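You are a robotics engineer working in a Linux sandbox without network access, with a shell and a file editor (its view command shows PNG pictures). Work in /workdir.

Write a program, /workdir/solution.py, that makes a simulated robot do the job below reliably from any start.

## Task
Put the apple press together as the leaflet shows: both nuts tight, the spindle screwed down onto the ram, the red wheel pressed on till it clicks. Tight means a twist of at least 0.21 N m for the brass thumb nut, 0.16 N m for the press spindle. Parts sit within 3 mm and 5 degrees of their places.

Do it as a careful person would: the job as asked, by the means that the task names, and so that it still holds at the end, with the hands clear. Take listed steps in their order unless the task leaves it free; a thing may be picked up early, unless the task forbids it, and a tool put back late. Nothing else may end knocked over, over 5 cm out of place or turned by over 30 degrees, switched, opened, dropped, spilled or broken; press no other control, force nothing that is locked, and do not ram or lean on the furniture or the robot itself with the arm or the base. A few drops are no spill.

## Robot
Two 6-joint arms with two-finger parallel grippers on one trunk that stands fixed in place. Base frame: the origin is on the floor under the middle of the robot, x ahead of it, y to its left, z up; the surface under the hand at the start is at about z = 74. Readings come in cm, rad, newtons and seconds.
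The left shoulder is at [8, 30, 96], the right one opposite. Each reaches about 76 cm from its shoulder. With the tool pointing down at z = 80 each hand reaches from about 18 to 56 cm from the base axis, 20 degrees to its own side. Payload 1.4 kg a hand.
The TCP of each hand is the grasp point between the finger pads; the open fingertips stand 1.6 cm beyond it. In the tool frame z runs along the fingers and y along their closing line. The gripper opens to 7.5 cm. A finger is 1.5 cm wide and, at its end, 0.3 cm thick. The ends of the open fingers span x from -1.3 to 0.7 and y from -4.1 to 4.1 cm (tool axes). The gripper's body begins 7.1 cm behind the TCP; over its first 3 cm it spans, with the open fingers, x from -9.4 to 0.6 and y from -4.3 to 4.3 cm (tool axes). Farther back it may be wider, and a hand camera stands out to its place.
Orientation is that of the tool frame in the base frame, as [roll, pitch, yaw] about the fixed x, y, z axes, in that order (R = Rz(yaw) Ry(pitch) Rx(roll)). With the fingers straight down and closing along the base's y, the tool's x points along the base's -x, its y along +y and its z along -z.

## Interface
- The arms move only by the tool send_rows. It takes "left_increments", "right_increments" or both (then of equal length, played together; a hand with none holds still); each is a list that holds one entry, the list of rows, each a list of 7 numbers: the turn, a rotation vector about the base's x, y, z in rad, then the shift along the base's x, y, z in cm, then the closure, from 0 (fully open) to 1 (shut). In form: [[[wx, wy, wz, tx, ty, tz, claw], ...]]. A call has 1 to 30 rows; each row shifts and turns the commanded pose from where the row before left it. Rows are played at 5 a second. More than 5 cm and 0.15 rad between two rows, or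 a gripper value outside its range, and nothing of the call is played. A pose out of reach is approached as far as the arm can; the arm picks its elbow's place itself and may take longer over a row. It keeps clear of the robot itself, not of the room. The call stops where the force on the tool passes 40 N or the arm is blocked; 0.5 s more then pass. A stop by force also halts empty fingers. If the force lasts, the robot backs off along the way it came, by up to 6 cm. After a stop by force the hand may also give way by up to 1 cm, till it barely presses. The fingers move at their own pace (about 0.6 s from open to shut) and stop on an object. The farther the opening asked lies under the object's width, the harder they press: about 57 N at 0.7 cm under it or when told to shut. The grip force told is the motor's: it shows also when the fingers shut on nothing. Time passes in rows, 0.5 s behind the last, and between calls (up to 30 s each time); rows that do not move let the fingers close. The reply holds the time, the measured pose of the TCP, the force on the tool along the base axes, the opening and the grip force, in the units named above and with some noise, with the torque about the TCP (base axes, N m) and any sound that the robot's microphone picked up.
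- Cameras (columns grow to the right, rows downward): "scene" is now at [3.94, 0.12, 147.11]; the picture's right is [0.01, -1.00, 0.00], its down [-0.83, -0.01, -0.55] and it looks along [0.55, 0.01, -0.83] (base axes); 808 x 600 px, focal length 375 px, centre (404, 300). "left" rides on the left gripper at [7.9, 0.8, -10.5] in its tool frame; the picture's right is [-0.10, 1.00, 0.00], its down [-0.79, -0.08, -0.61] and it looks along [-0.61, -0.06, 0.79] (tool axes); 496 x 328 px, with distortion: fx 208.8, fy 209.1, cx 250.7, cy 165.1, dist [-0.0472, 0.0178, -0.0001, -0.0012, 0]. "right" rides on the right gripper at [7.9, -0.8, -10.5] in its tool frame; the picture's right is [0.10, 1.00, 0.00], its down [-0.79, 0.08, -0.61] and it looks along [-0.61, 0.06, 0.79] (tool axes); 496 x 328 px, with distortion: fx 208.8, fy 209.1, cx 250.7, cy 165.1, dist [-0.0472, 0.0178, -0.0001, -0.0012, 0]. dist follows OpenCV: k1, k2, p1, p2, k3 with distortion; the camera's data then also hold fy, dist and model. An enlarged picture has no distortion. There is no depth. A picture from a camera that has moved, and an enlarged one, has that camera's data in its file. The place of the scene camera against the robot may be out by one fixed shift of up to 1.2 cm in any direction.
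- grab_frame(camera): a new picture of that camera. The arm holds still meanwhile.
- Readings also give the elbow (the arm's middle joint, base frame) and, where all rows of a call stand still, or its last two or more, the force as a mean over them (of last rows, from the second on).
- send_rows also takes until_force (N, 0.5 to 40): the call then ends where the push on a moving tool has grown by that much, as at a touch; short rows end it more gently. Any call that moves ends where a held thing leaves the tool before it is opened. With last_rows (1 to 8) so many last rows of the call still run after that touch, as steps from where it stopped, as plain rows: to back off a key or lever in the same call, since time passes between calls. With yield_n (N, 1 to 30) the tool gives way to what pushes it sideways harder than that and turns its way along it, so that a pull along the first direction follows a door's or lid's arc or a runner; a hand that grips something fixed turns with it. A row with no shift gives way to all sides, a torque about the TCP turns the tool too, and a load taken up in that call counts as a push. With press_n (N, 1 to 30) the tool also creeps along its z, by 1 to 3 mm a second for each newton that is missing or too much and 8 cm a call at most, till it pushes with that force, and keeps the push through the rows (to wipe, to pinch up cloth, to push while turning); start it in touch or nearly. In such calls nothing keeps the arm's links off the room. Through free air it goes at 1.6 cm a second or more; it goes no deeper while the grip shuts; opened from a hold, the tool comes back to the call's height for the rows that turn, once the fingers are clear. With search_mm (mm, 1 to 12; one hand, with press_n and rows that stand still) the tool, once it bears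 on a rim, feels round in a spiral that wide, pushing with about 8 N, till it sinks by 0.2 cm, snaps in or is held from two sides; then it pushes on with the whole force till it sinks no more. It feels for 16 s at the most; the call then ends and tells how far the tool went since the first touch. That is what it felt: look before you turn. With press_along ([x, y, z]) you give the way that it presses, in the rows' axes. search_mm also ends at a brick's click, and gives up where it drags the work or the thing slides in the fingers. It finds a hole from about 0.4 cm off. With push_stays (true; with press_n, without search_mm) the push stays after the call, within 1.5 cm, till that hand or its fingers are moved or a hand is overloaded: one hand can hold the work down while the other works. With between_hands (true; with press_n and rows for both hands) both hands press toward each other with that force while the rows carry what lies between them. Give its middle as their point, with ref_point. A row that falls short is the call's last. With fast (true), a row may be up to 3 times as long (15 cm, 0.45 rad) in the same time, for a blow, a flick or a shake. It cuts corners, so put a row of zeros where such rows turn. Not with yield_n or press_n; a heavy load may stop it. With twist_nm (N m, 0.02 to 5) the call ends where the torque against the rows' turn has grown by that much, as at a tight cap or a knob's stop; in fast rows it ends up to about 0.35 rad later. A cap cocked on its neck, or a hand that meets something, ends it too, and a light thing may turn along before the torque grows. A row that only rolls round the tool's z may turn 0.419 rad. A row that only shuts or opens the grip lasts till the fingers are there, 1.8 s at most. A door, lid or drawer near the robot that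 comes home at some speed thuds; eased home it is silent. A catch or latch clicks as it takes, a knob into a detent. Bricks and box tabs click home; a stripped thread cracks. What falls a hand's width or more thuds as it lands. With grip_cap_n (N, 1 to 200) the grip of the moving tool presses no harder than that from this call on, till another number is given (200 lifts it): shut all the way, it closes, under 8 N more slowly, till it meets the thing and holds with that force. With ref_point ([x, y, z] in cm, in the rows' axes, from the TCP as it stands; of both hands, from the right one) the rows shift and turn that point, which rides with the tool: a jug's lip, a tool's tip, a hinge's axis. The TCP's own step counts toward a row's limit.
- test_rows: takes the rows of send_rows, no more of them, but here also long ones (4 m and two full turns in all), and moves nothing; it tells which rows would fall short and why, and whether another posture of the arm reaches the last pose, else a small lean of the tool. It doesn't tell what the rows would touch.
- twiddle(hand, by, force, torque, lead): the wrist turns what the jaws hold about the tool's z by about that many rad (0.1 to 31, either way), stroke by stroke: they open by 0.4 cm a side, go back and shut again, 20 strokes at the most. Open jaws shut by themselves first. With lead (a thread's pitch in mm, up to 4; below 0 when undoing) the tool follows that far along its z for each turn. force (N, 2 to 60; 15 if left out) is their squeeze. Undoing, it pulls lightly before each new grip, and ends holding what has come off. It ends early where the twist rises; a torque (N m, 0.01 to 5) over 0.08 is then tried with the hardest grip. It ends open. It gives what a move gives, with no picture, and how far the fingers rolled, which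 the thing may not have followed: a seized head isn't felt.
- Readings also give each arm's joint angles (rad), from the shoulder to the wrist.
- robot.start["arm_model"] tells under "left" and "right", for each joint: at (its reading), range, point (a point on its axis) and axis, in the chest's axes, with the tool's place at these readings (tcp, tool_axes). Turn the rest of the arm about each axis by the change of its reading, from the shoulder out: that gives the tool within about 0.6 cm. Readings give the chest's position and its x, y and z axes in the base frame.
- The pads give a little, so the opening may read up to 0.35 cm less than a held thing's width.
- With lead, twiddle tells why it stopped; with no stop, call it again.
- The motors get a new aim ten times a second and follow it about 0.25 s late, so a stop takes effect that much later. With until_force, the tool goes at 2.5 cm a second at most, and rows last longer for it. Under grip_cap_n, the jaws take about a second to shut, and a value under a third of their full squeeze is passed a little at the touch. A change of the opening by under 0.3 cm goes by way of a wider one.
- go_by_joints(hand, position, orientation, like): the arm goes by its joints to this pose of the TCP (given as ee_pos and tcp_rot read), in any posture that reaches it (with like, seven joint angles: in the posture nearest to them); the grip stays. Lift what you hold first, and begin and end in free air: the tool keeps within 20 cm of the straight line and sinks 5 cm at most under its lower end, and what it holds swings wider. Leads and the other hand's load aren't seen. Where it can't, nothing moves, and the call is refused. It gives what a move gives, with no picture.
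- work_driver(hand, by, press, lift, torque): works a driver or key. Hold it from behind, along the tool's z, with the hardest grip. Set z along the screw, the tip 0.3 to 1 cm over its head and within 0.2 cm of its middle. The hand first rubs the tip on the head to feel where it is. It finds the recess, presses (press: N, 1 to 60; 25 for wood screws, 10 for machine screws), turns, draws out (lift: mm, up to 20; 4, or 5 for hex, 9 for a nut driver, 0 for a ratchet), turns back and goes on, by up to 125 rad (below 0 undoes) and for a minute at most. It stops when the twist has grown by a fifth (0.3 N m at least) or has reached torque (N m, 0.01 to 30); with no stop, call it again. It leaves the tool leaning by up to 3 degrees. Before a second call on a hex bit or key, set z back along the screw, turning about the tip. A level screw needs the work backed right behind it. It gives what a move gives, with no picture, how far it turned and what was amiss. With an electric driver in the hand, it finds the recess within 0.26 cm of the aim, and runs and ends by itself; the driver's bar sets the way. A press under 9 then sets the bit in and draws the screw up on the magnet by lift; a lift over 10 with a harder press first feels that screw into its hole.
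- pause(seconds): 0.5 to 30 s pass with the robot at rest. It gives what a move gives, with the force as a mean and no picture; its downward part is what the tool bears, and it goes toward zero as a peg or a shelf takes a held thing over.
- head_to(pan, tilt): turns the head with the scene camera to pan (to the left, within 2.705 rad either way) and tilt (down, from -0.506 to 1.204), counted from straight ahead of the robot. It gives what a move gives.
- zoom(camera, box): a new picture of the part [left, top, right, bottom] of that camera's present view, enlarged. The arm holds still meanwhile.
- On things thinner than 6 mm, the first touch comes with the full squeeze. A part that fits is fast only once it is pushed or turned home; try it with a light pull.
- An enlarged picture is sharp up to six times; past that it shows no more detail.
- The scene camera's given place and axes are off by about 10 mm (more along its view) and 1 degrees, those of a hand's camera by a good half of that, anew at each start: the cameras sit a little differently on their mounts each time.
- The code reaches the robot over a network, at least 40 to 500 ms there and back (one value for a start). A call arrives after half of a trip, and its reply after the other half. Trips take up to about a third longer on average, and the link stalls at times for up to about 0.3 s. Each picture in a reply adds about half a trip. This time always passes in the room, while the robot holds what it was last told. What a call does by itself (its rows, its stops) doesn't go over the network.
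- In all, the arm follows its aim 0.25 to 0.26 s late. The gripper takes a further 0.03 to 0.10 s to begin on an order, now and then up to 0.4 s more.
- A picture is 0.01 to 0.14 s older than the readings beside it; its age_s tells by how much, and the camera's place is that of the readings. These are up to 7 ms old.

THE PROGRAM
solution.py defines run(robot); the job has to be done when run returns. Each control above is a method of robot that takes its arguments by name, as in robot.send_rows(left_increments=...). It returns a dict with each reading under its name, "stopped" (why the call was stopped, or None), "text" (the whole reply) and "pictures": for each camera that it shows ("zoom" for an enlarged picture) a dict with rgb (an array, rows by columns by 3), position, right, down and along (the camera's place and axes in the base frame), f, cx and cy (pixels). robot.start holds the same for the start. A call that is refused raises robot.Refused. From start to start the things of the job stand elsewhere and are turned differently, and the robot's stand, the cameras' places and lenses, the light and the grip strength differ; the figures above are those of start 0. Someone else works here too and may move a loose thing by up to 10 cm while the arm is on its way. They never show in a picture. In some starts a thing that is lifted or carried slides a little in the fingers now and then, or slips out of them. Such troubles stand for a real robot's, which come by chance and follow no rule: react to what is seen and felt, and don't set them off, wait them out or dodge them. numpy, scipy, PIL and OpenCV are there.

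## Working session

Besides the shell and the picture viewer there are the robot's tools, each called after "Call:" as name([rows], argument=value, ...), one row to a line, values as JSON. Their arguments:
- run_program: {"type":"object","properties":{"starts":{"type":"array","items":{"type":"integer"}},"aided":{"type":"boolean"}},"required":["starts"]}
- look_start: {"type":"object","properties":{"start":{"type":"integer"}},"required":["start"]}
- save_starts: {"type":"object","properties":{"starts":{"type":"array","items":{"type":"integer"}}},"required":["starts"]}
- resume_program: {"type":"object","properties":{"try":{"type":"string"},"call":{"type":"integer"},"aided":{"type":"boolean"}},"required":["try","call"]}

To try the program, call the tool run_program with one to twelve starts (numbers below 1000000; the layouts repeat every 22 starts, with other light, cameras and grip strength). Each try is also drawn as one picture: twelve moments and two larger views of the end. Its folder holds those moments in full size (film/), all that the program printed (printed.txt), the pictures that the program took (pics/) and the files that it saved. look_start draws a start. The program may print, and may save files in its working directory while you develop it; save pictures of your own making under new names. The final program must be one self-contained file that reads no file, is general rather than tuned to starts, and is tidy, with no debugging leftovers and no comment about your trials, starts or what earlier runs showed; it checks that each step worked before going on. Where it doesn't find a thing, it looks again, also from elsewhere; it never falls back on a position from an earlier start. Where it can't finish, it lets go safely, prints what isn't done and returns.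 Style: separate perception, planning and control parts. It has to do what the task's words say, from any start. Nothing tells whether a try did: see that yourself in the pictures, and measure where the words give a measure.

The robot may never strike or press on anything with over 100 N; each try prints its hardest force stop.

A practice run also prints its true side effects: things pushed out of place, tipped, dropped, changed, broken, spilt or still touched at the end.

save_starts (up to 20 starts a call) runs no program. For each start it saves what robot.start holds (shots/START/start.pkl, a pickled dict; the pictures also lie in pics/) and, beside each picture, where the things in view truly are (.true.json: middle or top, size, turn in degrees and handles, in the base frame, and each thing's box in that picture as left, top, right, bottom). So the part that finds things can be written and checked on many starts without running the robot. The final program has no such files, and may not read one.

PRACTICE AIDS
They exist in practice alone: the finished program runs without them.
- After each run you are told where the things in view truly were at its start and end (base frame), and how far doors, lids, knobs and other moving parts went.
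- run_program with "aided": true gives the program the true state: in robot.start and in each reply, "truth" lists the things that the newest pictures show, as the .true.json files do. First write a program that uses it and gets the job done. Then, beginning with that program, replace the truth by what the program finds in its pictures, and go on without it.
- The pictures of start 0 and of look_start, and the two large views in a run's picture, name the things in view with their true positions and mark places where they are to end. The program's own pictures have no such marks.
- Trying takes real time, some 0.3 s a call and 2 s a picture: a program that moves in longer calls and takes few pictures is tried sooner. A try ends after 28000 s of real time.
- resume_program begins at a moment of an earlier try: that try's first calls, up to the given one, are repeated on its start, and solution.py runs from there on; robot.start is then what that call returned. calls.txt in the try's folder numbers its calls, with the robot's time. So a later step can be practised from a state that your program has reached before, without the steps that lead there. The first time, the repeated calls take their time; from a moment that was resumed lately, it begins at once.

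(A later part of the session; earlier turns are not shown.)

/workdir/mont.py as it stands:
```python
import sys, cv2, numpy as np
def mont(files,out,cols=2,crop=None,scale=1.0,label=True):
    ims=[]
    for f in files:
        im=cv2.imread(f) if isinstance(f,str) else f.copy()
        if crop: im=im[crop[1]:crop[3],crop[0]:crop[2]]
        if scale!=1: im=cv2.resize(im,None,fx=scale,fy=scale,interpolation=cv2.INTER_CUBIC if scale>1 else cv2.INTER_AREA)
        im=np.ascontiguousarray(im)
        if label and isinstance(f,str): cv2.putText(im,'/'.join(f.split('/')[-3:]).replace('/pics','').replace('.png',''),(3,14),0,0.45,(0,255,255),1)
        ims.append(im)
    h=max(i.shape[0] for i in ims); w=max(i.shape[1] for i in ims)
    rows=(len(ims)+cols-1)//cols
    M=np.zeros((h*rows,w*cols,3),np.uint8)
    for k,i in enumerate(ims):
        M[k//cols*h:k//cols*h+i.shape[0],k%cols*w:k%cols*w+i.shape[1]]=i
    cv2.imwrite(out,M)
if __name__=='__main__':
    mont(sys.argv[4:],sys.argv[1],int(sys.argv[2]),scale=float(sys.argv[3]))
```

```bash
cd /workdir; ls; wc -l src/*.py; cat build.py; ls dev; cat dev/harness.py; cat dev/e6.py; cat dev/e12.py
```

```text
__pycache__
build.py
dev
mont.py
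ov.py
pics
runs
shots
solution.py
src
start0
v
    82 src/10_geometry.py
   175 src/20_solids.py
    81 src/30_kinematics.py
   293 src/40_edges.py
   167 src/50_models.py
    84 src/55_world.py
   159 src/57_search.py
    90 src/60_calibration.py
   237 src/70_arm.py
    78 src/75_sight.py
   152 src/77_survey.py
   117 src/80_routes.py
   140 src/82_grasps.py
   219 src/83_planner.py
    63 src/84_seats.py
   113 src/85_moves.py
   282 src/87_handling.py
    88 src/88_fastening.py
   180 src/95_job.py
  2800 total
import glob,sys
s=''.join(open(f).read() for f in sorted(glob.glob('/workdir/src/*.py')))
open('/workdir/dev/prog.py','w').write(s)
if len(sys.argv)>1: open('/workdir/solution.py','w').write(s)
__pycache__
cam0.pkl
cam1.pkl
data.py
dims.py
e1.py
e10.py
e11.py
e12.py
e13.py
e14.py
e15.py
e16.py
e17.py
e18.py
e19.py
e2.py
e20.py
e21.py
e3.py
e4.py
e5.py
e6.py
e7.py
e8.py
e9.py
grip.pkl
harness.py
lib0.py
photos0.pkl
photos1.pkl
prog.py
t1.py
t10.py
t11.py
t12.py
t13.py
t14.py
t15.py
t16.py
t17.py
t2.py
t20.py
t21.py
t22.py
t23.py
t3.py
t30.py
t31.py
t4.py
t40.py
t41.py
t42.py
t43.py
t44.py
t45.py
t46.py
t47.py
t5.py
t50.py
t51.py
t52.py
t6.py
t7.py
t8.py
t9.py
world0.pkl
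world1.pkl
world10.pkl
world11.pkl
world12.pkl
world13.pkl
world14.pkl
world15.pkl
world16.pkl
world17.pkl
world18.pkl
world19.pkl
world2.pkl
world3.pkl
world4.pkl
world5.pkl
world6.pkl
world7.pkl
world8.pkl
world9.pkl
import sys,pickle,os,time,importlib
sys.path.insert(0,'/workdir/dev');sys.path.insert(0,'/workdir')
import prog
from prog import *
from mont import mont
np.set_printoptions(precision=2,suppress=True,linewidth=170)
class Counted:
    def __init__(s,robot,n=0): s.r=robot;s.n=n;s.start=robot.start;s.Refused=robot.Refused;s.last=robot.start
    def __getattr__(s,k):
        if k.startswith('__') or k in('r','n'): raise AttributeError(k)
        f=getattr(s.r,k)
        def g(**kw):
            s.n+=1;r=f(**kw);s.last=r;return r
        return g
    def __reduce__(s): return (int,(s.n,))
def save(obj,name): pickle.dump(obj,open(name+'.pkl','wb'));print('checkpoint',name,'call',obj.rig.robot.n)
def load(path,robot):
    o=pickle.load(open(path,'rb'));o.rig.robot=Counted(robot,o.rig.robot);fresh(o);return o
def fresh(o):
    for p in o.world.parts+[o.world.table]: p.solids=SHAPES[p.kind]
    for a in o.rig.arms:
        a.hand.solids=palm_solids(a.side)
        for sign,f,c in zip((-1,1),a.fingers,a.carriages): f.solids=finger_solids(sign);c.solids=carriage_solids(sign,sign==a.side)
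def draw(view,targets,bodies,scale=1,spacing=4):
    im=(255*np.clip(view.image[...,::-1],0,1)**.7).astype('uint8')
    im=cv2.resize(im,None,fx=scale,fy=scale,interpolation=cv2.INTER_CUBIC)
    if not targets: return im
    e=Edges(view,targets,bodies,spacing)
    if len(e.pixels)==0: return im
    o,w=e.search(view,4,2); ok=((np.abs(o)<1.5)&(w>.12)).any(1)
    for p,k in zip(e.pixels,ok):
        q=(p+.5)*scale-.5
        cv2.circle(im,(int(round(q[0]*16)),int(round(q[1]*16))),8,(0,255,0) if k else (255,0,255),-1,cv2.LINE_AA,4)
    return im
NP=[0]
def snap(view,targets,bodies,tag=''):
    im=draw(view,targets,bodies,1,7);cv2.putText(im,'%d %s'%(NP[0],tag),(3,14),0,.45,(0,255,255),1);cv2.imwrite('ov_%03d.jpg'%NP[0],im);NP[0]+=1
def tool(p,az,tilt,roll=0): return pose(p,rot(Z*az*DEG)@rot(Y*(np.pi-tilt*DEG))@rot(Z*roll*DEG))
def truth_world():
    cl,D,_,locs=pickle.load(open('/workdir/dev/cam1.pkl','rb'))
    w=World();kinds=['stave']*12+['black hoop','flanged hoop','ram','beam','rack','press','nut','nut','wheel','block','spindle']
    w.parts=[Part(k,l,cov=spread(1,.15)) for k,l in zip(kinds,locs)]
    w.screens=[Body('leaflet',[box(ROOM,(18,40),(-20,20),(0,27))],w.one('press').pose)]
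    return w,cl
def sstep(a,b):
    s=step_between(a,b);return 'turn %s shift %s'%((s[:3]/DEG).round(1),s[3:].round(2))

import builtins
_log=[None]
def _print(*a,**k):
    if os.getcwd().startswith('/workdir/runs'):
        with open('log.txt','a') as f: builtins.print(*a,file=f)
    else: builtins.print(*a,**k)
print=_print;prog.print=_print
from harness import *
class J: pass
DUMP=[False]
def _gs(v):
    d=dict(v.__dict__);d['image']=cv2.imencode('.png',np.clip(v.image*255/v.camera.gain+.5,0,255).astype('uint8'))[1];d['gain']=v.camera.gain.copy();return d
def _ss(v,d):
    v.__dict__.update(d)
    if 'gain' in d: v.image=(cv2.imdecode(d['image'],1)*d['gain']/255).astype(np.float32)
View.__getstate__=_gs;View.__setstate__=_ss
_fix=Sight.fix
def fix(self,arm,views,landmarks,loose=(),**k):
    if DUMP[0]: pickle.dump((self,arm,views,landmarks,loose),open('fx_%03d.pkl'%NP[0],'wb'))
    T=arm.pose;old=[b.local for b in loose];t=time.time()
    f=_fix(self,arm,views,landmarks,loose,**k)
    print(' fix',NP[0],arm.name[0],'ok' if f.good else 'BAD',' '.join('%s %.2f/%d'%(b.name,f.support[b],f.seen[b]) for b in list(landmarks)[:1]+list(loose)),'| hand',sstep(T,arm.pose),'|',*[sstep(o,b.local) for o,b in zip(old,loose)],'%.1fs'%(time.time()-t))
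    for v in views: snap(v,list(landmarks)+list(loose),self.bodies(),'' if f.good else 'BAD')
    return f
Sight.fix=fix
def setup(robot):
    j=J();j.rig=Rig(Counted(robot));j.world=World();j.sight=Sight(j.rig,j.world);j.survey=Survey(j.sight);j.mover=Mover(j.sight);j.planner=Planner(j.rig,j.world)
    j.mover.clear_the_view();j.survey.first();print('missing',j.survey.missing());j.survey.clues=None
    for arm in j.rig.arms[::-1]:
        j.mover.calibrate(arm);print(arm.name,'gain',arm.camera.gain,sstep(arm.mount,arm.camera.local),'off',arm.calibration.state[:6]/DEG,'bias',arm.bias/DEG)
    return j
def run(robot):
    j=setup(robot);save(j,'setup')
from e6 import *
def tell(m):
    g=m.grasp;print('PLAN',m.part.kind,m.arm.name,'w',g.width,'lean',g.lean,'pinch',apply(g.tool,PINCH).round(1),'early',m.put.early,'%.1f/%.1f'%(m.get.rating,m.put.rating),'to',m.put.where[:3,3].round(1),'call',m.arm.rig.robot.n)
_reach=Handler.reach
def reach(self,arm,target,*a,**k):
    n=arm.rig.robot.n;_reach(self,arm,target,*a,**k)
    if arm.held is not None: print('   reach',arm.rig.robot.n-n,sstep(arm.pose@pose(PINCH),target@pose(PINCH)),'lead',(arm.lead/DEG).round(1),'F',arm.force,'w',arm.width)
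Handler.reach=reach
def fit(j,m):
    H=j.handler;arm,seat,goal,part=m.arm,m.station,m.put.where,m.part
    H.pick(m);H.carry(m)
    if isinstance(seat,Seat): H.enter(arm,seat,goal)
    else: H.bring(arm,shifted(goal,1.5*Z));H.watch(arm,goal)
    H.lower(arm,shifted(goal,m.put.early*Z));H.release(arm,5 if part.kind=='stave' else 4)
    part.local=shifted(goal,seat.thread.travel*Z) if getattr(seat,"thread",0) else goal;part.cov=spread((1.5,1.5,2),(.15,.15,.6));ok=H.look(arm,part);print('RESULT',ok,sstep(goal,part.pose));part.fitted=isinstance(seat,Seat)
def prepare(path,robot):
    j=load(path,robot);W=j.world
    for p in W.parts:
        if p.kind in('press','rack','block','leaflet'): p.fitted=True
    if not hasattr(W,'floor'): W.floor=pickle.load(open('/workdir/dev/world0.pkl','rb')).floor
    return j
def run(robot):
    j=prepare('/workdir/runs/031_start0/st5.pkl',robot);W=j.world;P=j.planner
    seats=other_seats(W.one('press'))
    for seat in seats[:4]:
        while True:
            m=P.next_move([s for s in W.all(seat.kind) if not s.fitted],seat);tell(m);fit(j,m);save(j,'c%d'%j.rig.robot.n)
            if m.station is seat: break
```

```bash
cd /workdir; cat src/95_job.py src/84_seats.py src/77_survey.py
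```

```text
# =============================================================================
# The job
# =============================================================================

class Job:
    """Works through the seats in the leaflet's order: look, plan, act, and after a setback back off and look again."""

    HEAD_AIMS = ((0.0, 0.95), (0.08, 0.9), (-0.08, 1.0))
    PATIENCE = 12

    def __init__(self, robot):
        self.rig, self.world = Rig(robot), World()
        self.sight, self.planner = Sight(self.rig, self.world), Planner(self.rig, self.world)
        self.survey, self.mover = Survey(self.sight), Mover(self.sight)
        self.handler = Handler(self.mover)
        self.fastener = Fastener(self.handler)
        self.seats, self.to_clear, self.upset = [], [], False
        self.most_done, self.idle_steps = 0, 0

    def run(self):
        if any(self._attempt(self._get_ready, aim) for aim in self.HEAD_AIMS):
            self._work()
        self._finish()

    def _attempt(self, action, *arguments):
        try:
            action(*arguments)
        except (Setback, self.rig.robot.Refused, np.linalg.LinAlgError) as setback:
            print(f"Setback: {setback}")
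            self.upset = True
            return False
        return True

    def _work(self):
        while self.idle_steps < self.PATIENCE and (self.upset or not all(seat.done for seat in self.seats)):
            self._attempt(self._step)
            done = sum(seat.done + (seat.part is not None) for seat in self.seats)
            if done > self.most_done:
                self.most_done, self.idle_steps, self.planner.failed = done, 0, []
            self.idle_steps += 1

    def _finish(self):
        """Leave the hands empty and clear, look at the result and say what is wanting."""
        for _ in range(3):
            if self._attempt(self._clear_hands):
                break
        if self.seats:
            self._attempt(self._look_round)
        undone = [f"{seat.kind} ({'not fitted' if seat.part is None else 'not tight'})" for seat in self.seats if not seat.done]
        print("Not done: " + (", ".join(undone) or "everything") if undone or not self.seats else "The press is assembled.")

    # -- getting ready --------------------------------------------------------

    def _get_ready(self, head_aim):
        if self.upset:
            self._clear_hands()
        else:
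            self.mover.clear_the_view()
        self.survey.first(self.sight.aim_head(*head_aim))
        for arm in (self.rig.right, self.rig.left):
            self.mover.calibrate(arm)
        self._look_out()
        press = self.world.one("press")
        self.seats = self.planner.stave_order(stave_seats(press), self.world.all("stave")) + other_seats(press)
        self.to_clear = [part for part in self.world.loose() if part.kind != "stave" and self.planner.shut_in(part, self._later(part))]

    # -- looking --------------------------------------------------------------

    def _clear_hands(self):
        """After a setback back off and set down what is held; then park both arms."""
        for arm in self.rig.arms if self.upset else ():
            self.handler.back_off(arm)
            if arm.held is not None:
                refuge = self.planner.refuge(arm)
                if refuge is None:
                    raise Setback(f"no place to set the {arm.held.kind} down")
                self.handler.place(arm, *refuge)
        for arm in sorted(self.rig.arms, key=lambda arm: arm.side * arm.q[0]):
            self.mover.park(arm)
        self.upset = False

    def _look_round(self):
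        """Check the loose parts and those fitted last, and search the panorama for what is missing."""
        recent = list(dict.fromkeys(seat.kind for seat in self.seats if seat.part is not None))[-2:]
        doubtful = [part for part in self.world.parts if not part.fitted or part.kind in recent]
        self.survey.refresh(doubtful, [(seat.kind, seat.where) for seat in self.seats if seat.kind in [*recent, self._next_seat().kind]])
        self._take_stock()

    def _look_out(self):
        """Search with the hand cameras, where the head camera cannot see, for what is still missing."""
        for arm, q, spots in self.mover.lookouts(self.survey.hidden_spots(), 5) if self.survey.missing() else ():
            self.mover.go(arm, q, FULL_WIDTH)
            self.sight.fix(arm, [self.sight.hand_view(arm)], [part for part in self.world.parts if part.kind in ("press", "rack")])
            self.survey.search([self.survey.clues_in(self.sight.hand_view(arm, spots, 6))])
            if not self.survey.missing():
                return

    def _take_stock(self):
        """Note which part sits in which seat."""
        for seat in self.seats:
            if seat.carrier and self.world.one(seat.carrier) and self.world.one(seat.carrier).fitted:
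                seat.where[:2, 3] = self.world.one(seat.carrier).position[:2]
            if seat.part not in self.world.parts:
                seat.part, seat.tight = next((part for part in self.world.loose() if seat.holds(part)), None), False
            if seat.part is not None:
                seat.part.fitted, seat.part.askew = True, False

    # -- one step -------------------------------------------------------------

    def _next_seat(self):
        return next((seat for seat in self.seats if not seat.done), self.seats[-1])

    def _seat_for(self, part):
        return next(seat for seat in self.seats if seat.kind == part.kind and seat.part is None)

    def _later(self, part):
        """Stand-ins for the parts that will be in the press when it is a part's turn."""
        before = self.seats[:self.seats.index(self._seat_for(part))]
        return [Part(seat.kind, seat.where) for seat in before if seat.part is None]

    def _step(self):
        if self.upset or self.to_clear or self._next_seat().kind != "stave" or not self.survey.undisturbed():
            self._clear_hands()
            self._look_round()
            self._look_out()
        seat = self._next_seat()
        if seat.part is None:
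            self._carry_out(self._clearing_move() or self._move_toward(seat))
        elif not seat.done:
            self._screw(seat)

    def _aside(self, part):
        return self.planner.aside(part, self._seat_for(part), self._later(part))

    def _clearing_move(self):
        """A move that takes a part away from where the growing press would shut it in."""
        while self.to_clear:
            kind = self.to_clear.pop().kind
            for part in self.world.loose(kind):
                move = self._aside(part) if self.planner.shut_in(part, self._later(part)) else None
                if move is not None:
                    return move
        return None

    def _move_toward(self, seat):
        parts = self.world.loose(seat.kind)
        parts = [part for part in parts if part.askew or tilt_of(part.pose) > 0.2] or parts
        if not parts:
            raise Setback(f"no {seat.kind} is to be found")
        move = self.planner.next_move(parts, seat)
        if move is None or move.rating < self.planner.AWKWARD:
            blocker = self.planner.blocker(parts, seat)
            move = blocker and self._aside(blocker) or move or best_of(self.planner.drag(part) for part in parts)
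        if move is None:
            raise Setback(f"no way to get the {seat.kind} to its place")
        return move

    def _carry_out(self, move):
        if isinstance(move, Drag):
            return self.handler.drag(move)
        self.planner.failed.append((move.arm, move.grasp))
        self.handler.pick(move)
        self.handler.place(move.arm, move.station, move.put)
        self._take_stock()
        if isinstance(move.station, Seat) and not move.part.fitted:
            move.part.askew = True
            raise Setback(f"the {move.part.kind} does not sit right")
        self.planner.failed.pop()

    def _screw(self, seat):
        sweep = self.planner.sweep(seat.part, seat)
        if sweep is None:
            raise Setback(f"no room to turn the {seat.kind}")
        self.fastener.screw(seat, sweep)


def run(robot):
    Job(robot).run()


# =============================================================================
# Planning: where each part belongs
# =============================================================================

class Thread:
    """A screw thread: its pitch and travel, the twist (N m) to tighten it by, and a grip (N) that slips not far above that."""

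    def __init__(self, pitch, travel, twist, grip):
        self.pitch, self.travel, self.twist, self.grip = pitch, travel, twist, grip


THREADS = {"nut": Thread(0.125, 0.75, 0.36, 38), "spindle": Thread(0.4, 1.65, 0.3, 28)}


class Seat(Station):
    """A part's place in the press. It may lie on the axis of another part, its carrier."""

    def __init__(self, kind, where, depth, within, ways=None, room=0.8, early=((0.0, 0.0),), carrier=None):
        ways = ways or [[(depth + 2.5) * Z], [(depth + 1.5) * Z - 2 * X]]
        super().__init__(kind, where, [[(depth + 0.8) * Z] + way for way in ways], room, early, depth, within)
        self.thread, self.snaps, self.carrier = THREADS.get(kind), kind == "wheel", carrier
        self.part, self.tight = None, False

    @property
    def done(self):
        return self.part is not None and (self.tight or self.thread is None)

    def holds(self, part):
        """Whether a part sits here, if only loosely on the thread."""
        offset = part.position - self.where[:3, 3]
        yaw = wrap(yaw_of(part.pose) - yaw_of(self.where), PERIODS[self.kind]) if self.kind in self.TURNS else 0
        return part.kind == self.kind and np.linalg.norm(offset[:2]) < 0.4 and tilt_of(part.pose) < 4 * DEG and abs(yaw) < 3.5 * DEG \
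            and -0.5 < offset[2] < 0.27 + (self.thread.travel + 0.1 if self.thread else 0)


def stave_seats(press):
    seats = []
    for number in range(12):
        where = press.pose @ upright(0, 0, 0, number * 30 * DEG) @ pose((POCKET_RADIUS, 0, POCKET_FLOOR))
        ways = [[1.2 * where[:3, 0] + height * Z for height in (3.4, 11.5)], [3.4 * Z - 3.5 * where[:3, 0]]]
        seats.append(Seat("stave", where, RING_TOP - POCKET_FLOOR, 0.07, ways, 0.4, ((0, 0), (0.7, 0.15), (1.2, 0.4), (1.5, 0.8))))
    return seats


def other_seats(press):
    """The seats of all parts but the staves, in the leaflet's order."""
    def at(height, y=0.0, yaw=0.0):
        return press.pose @ upright(0, y, height, yaw)

    stave_top = POCKET_FLOOR + STAVE_LENGTH
    spindle_tip = RING_TOP + RAM_HEIGHT + 0.1
    wheel_foot = spindle_tip + HEX_TOP + 0.2
    return [Seat("black hoop", at(RING_TOP), stave_top - RING_TOP, 0.07, early=((0, 0), (0.7, 0.2), (1.5, 0.5), (2.5, 1.0))),
            Seat("flanged hoop", at(stave_top - 1.4), 1.4, 0.07),
            Seat("ram", at(RING_TOP), stave_top + 0.2 - RING_TOP, 0.1, early=((0, 0), (0.6, 0.4))),
            Seat("beam", at(POST_TOP, yaw=90 * DEG), STUD_TOP - POST_TOP, 0.06, early=((0, 0), (0.6, 0.3), (1.2, 0.7))),
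            *[Seat("nut", at(POST_TOP + BEAM_HEIGHT, side * POST_Y), STUD_TOP - POST_TOP - BEAM_HEIGHT, 0.06,
                   early=((THREADS["nut"].travel, 0),)) for side in (-1, 1)],
            Seat("spindle", at(spindle_tip), POST_TOP + BUSH_TOP - spindle_tip, 0.08,
                 early=((THREADS["spindle"].travel, 0),), carrier="beam"),
            Seat("wheel", at(wheel_foot), spindle_tip + PIN_TOP - wheel_foot, 0.06, carrier="spindle")]


# =============================================================================
# Perception: the survey of the table
# =============================================================================

KIT = ("beam", "ram", "wheel", "black hoop", "flanged hoop", "nut", "nut", "spindle") + ("stave",) * 12
PLACES = grid((18, 84), (-75, 75), 0.5)
PLACES = PLACES[np.hypot(PLACES[:, 0] - 6, np.abs(PLACES[:, 1]) - 30) < 80]


class Survey:
    """Finds the things on the table and keeps the world model up to date."""

    def __init__(self, sight):
        self.sight, self.world = sight, sight.world

    def missing(self):
        kinds = list(KIT)
        for part in self.world.parts:
            if part.kind in kinds:
                kinds.remove(part.kind)
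        return kinds

    def clues_in(self, view):
        clues = Clues(view)
        clues.explain([body for body in self.sight.bodies() if body is not self.world.table])
        return clues

    # -- the first look -------------------------------------------------------

    def first(self, view):
        """Find all that a panorama shows; this also fixes the head camera against the table."""
        self.world.parts = []
        clues = Clues(view)
        press = self._find_fixture(clues, "press", grid((30, 75), (-35, 35), 1.0), spread((0.02, 0.02, 4), (1.5, 1.5, 0.01)))
        self._find_fixture(clues, "leaflet", grid((press.position[0] + 8, 100), (-40, 40), 0.7), spread((0, 1.5, 3), (0.8, 0.8, 0.1)))
        self._find_fixture(clues, "rack", grid((18, 75), (-60, 60), 0.8), spread((0.02, 0.02, 4), (1, 1, 0.01)))
        for kind in ("beam", "ram", "block", "wheel", "black hoop", "flanged hoop", "nut", "nut", "spindle"):
            self._add(find(kind, [clues], self.sight.bodies(), PLACES), [clues])
        self._refit_all(view)
        for stave in self.world.all("stave"):
            stave.attach(None)
        points = grid((14, 84), (-75, 75), 1.0)
        self.world.floor = points[clues.on_table(points)]

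    def _find_fixture(self, clues, kind, places, cov):
        guesses = likely_poses([clues], kind, np.eye(4), places, 1)
        if not guesses:
            raise Setback(f"the {kind} is not to be seen")
        part, head = Part(kind, guesses[0][1], cov=cov), self.sight.head
        staves = [Part("stave", part.pose @ pose(slot)) for slot in RACK_SLOTS if kind == "rack"]
        for stave in staves:
            stave.attach(part)
        self.world.parts += [part] + staves
        targets, free = [part] + staves, [part]
        if kind == "press":
            head.cov, free = spread((1, 1, 0), (0, 0, 1.5)), [part, head]
        elif kind == "rack":
            press = self.world.one("press")
            press.cov, targets, free = resting_spread(press, 0.5, 0.3), targets + [press], [part, head, press]
        fit = Fit([clues.view], targets, self.sight.bodies(), free, passes=4)
        if head in free:
            head.cov = fit.covariance(head)
        if fit.support[part] < 0.5 and kind != "leaflet":
            raise Setback(f"the {kind} is not clearly seen")
        clues.explain([part] + staves)
        return part

    def _refit_all(self, view):
        head, bodies = self.sight.head, self.sight.bodies()
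        targets = [part for part in self.world.parts if part.kind != "leaflet"]
        free = [part for part in targets if part.parent is None]
        for last in (False, True):
            for part in free:
                part.cov = resting_spread(part, 1, 2)
            head.cov = spread((1, 1, 0), (0, 0, 1.5))
            fit = Fit([view], targets, bodies, [head] + free, passes=2, seek=False)
            weak = [part for part in free if fit.support[part] < 0.9]
            if last or not weak:
                break
            for part in weak:
                part.cov = resting_spread(part, 0.5, 4)
                Fit([view], [target for target in targets if part in target.lineage()], bodies, [part], passes=2)

    # -- keeping up to date ---------------------------------------------------

    def _still_there(self, part, view):
        """Fit a part anew; False if the view shows that it has gone. A part that is mostly hidden is left as it was."""
        if part.kind == "stave" and not part.askew and tilt_of(part.pose) < 0.1:
            part.cov = spread(1.2, (0.05, 0.05, 0.02))
        else:
            part.cov = spread((0.3, 0.3, 1), (0.1, 0.1, 0.02)) if part.fitted else resting_spread(part, 0.3, 2)
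        fit = Fit([view], [part], self.sight.bodies(), [part], passes=2)
        in_view = np.mean(self.sight.unhidden(view.camera.position, apply(part.pose, part_outline(part.kind).points), part))
        print('  there?',part.kind,part.position.round(1),'%.2f/%d vis %.2f'%(fit.support[part],fit.expected[part],in_view))
        telling = fit.expected[part] > 18 and in_view > 0.3
        if not telling or fit.support[part] < 0.7 or part.kind == "stave":
            fit.undo()
        return not telling or fit.support[part] > (0.4 if part.fitted else 0.55)

    def undisturbed(self):
        """A glance at the loose things on the table: whether those that the arms leave in view have stayed put."""
        eye = self.sight.head.position
        loose = [part for part in self.world.loose() if part.kind != "stave"
                 and not any(arm.near_sight_line(eye, corners_of(part)) for arm in self.sight.rig.arms)]
        view = self.sight.head_view(np.vstack([corners_of(part) for part in loose])) if loose else None
        return all(self._still_there(part, view) for part in loose)

    def refresh(self, doubtful, likely):
        """With the arms out of view: drop the doubtful parts that have gone, and look for all that is missing."""
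        view = self.sight.panorama()
        for part in [part for part in doubtful if not self._still_there(part, view)]:
            self.world.parts.remove(part)
        if self.missing():
            self.search([self.clues_in(view)], likely)

    def search(self, clues, likely=()):
        """Look for the missing parts: in some likely places (kind and pose) and in the rack, then all over the table."""
        for kind in self.missing():
            slots = self.world.free_slots() if kind == "stave" else []
            part = self._find_at(kind, clues, [where for its_kind, where in likely if its_kind == kind] + slots)
            if part is None:
                part = find(kind, clues, self.sight.bodies(), PLACES)
            if part is None or part.merit < 1.1:
                fallen = find(kind, clues, self.sight.bodies(), PLACES, FALLEN[kind])
                part = fallen if part is None or fallen is not None and fallen.merit > part.merit + 0.1 else part
            print('  search',kind,part and (part.position.round(1),round(tilt_of(part.pose)/DEG),part.merit,part.askew))
            self._add(part, clues)

    def _find_at(self, kind, clues, wheres):
        """A part that stands in one of some places, perhaps too high or leaning."""
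        found = []
        for where in wheres:
            part = Part(kind, where, cov=spread((2.5, 2.5, 3), (0.15, 0.15, 0.7)))
            fit = Fit([clue.view for clue in clues], [part], self.sight.bodies() + [part], [part], passes=2)
            part.merit, part.askew = 0.5 + fit.support[part], abs(part.position[2] - where[2, 3]) > 0.3
            if fit.support[part] > 0.7 and fit.seen[part] > 18:
                found.append(part)
        return max(found, key=lambda part: part.merit, default=None)

    def _add(self, part, clues):
        if part is not None:
            self.world.parts.append(part)
            for clue in clues:
                clue.explain([part])

    def hidden_spots(self):
        """Points just above the table that the head camera cannot see."""
        points = self.world.floor[::3] + 0.8 * Z
        points = points[clearance(self.world.obstacles(), points[:, None], 1.0) > 0]
        return points[~self.sight.unhidden(self.sight.head.position, points)]
```

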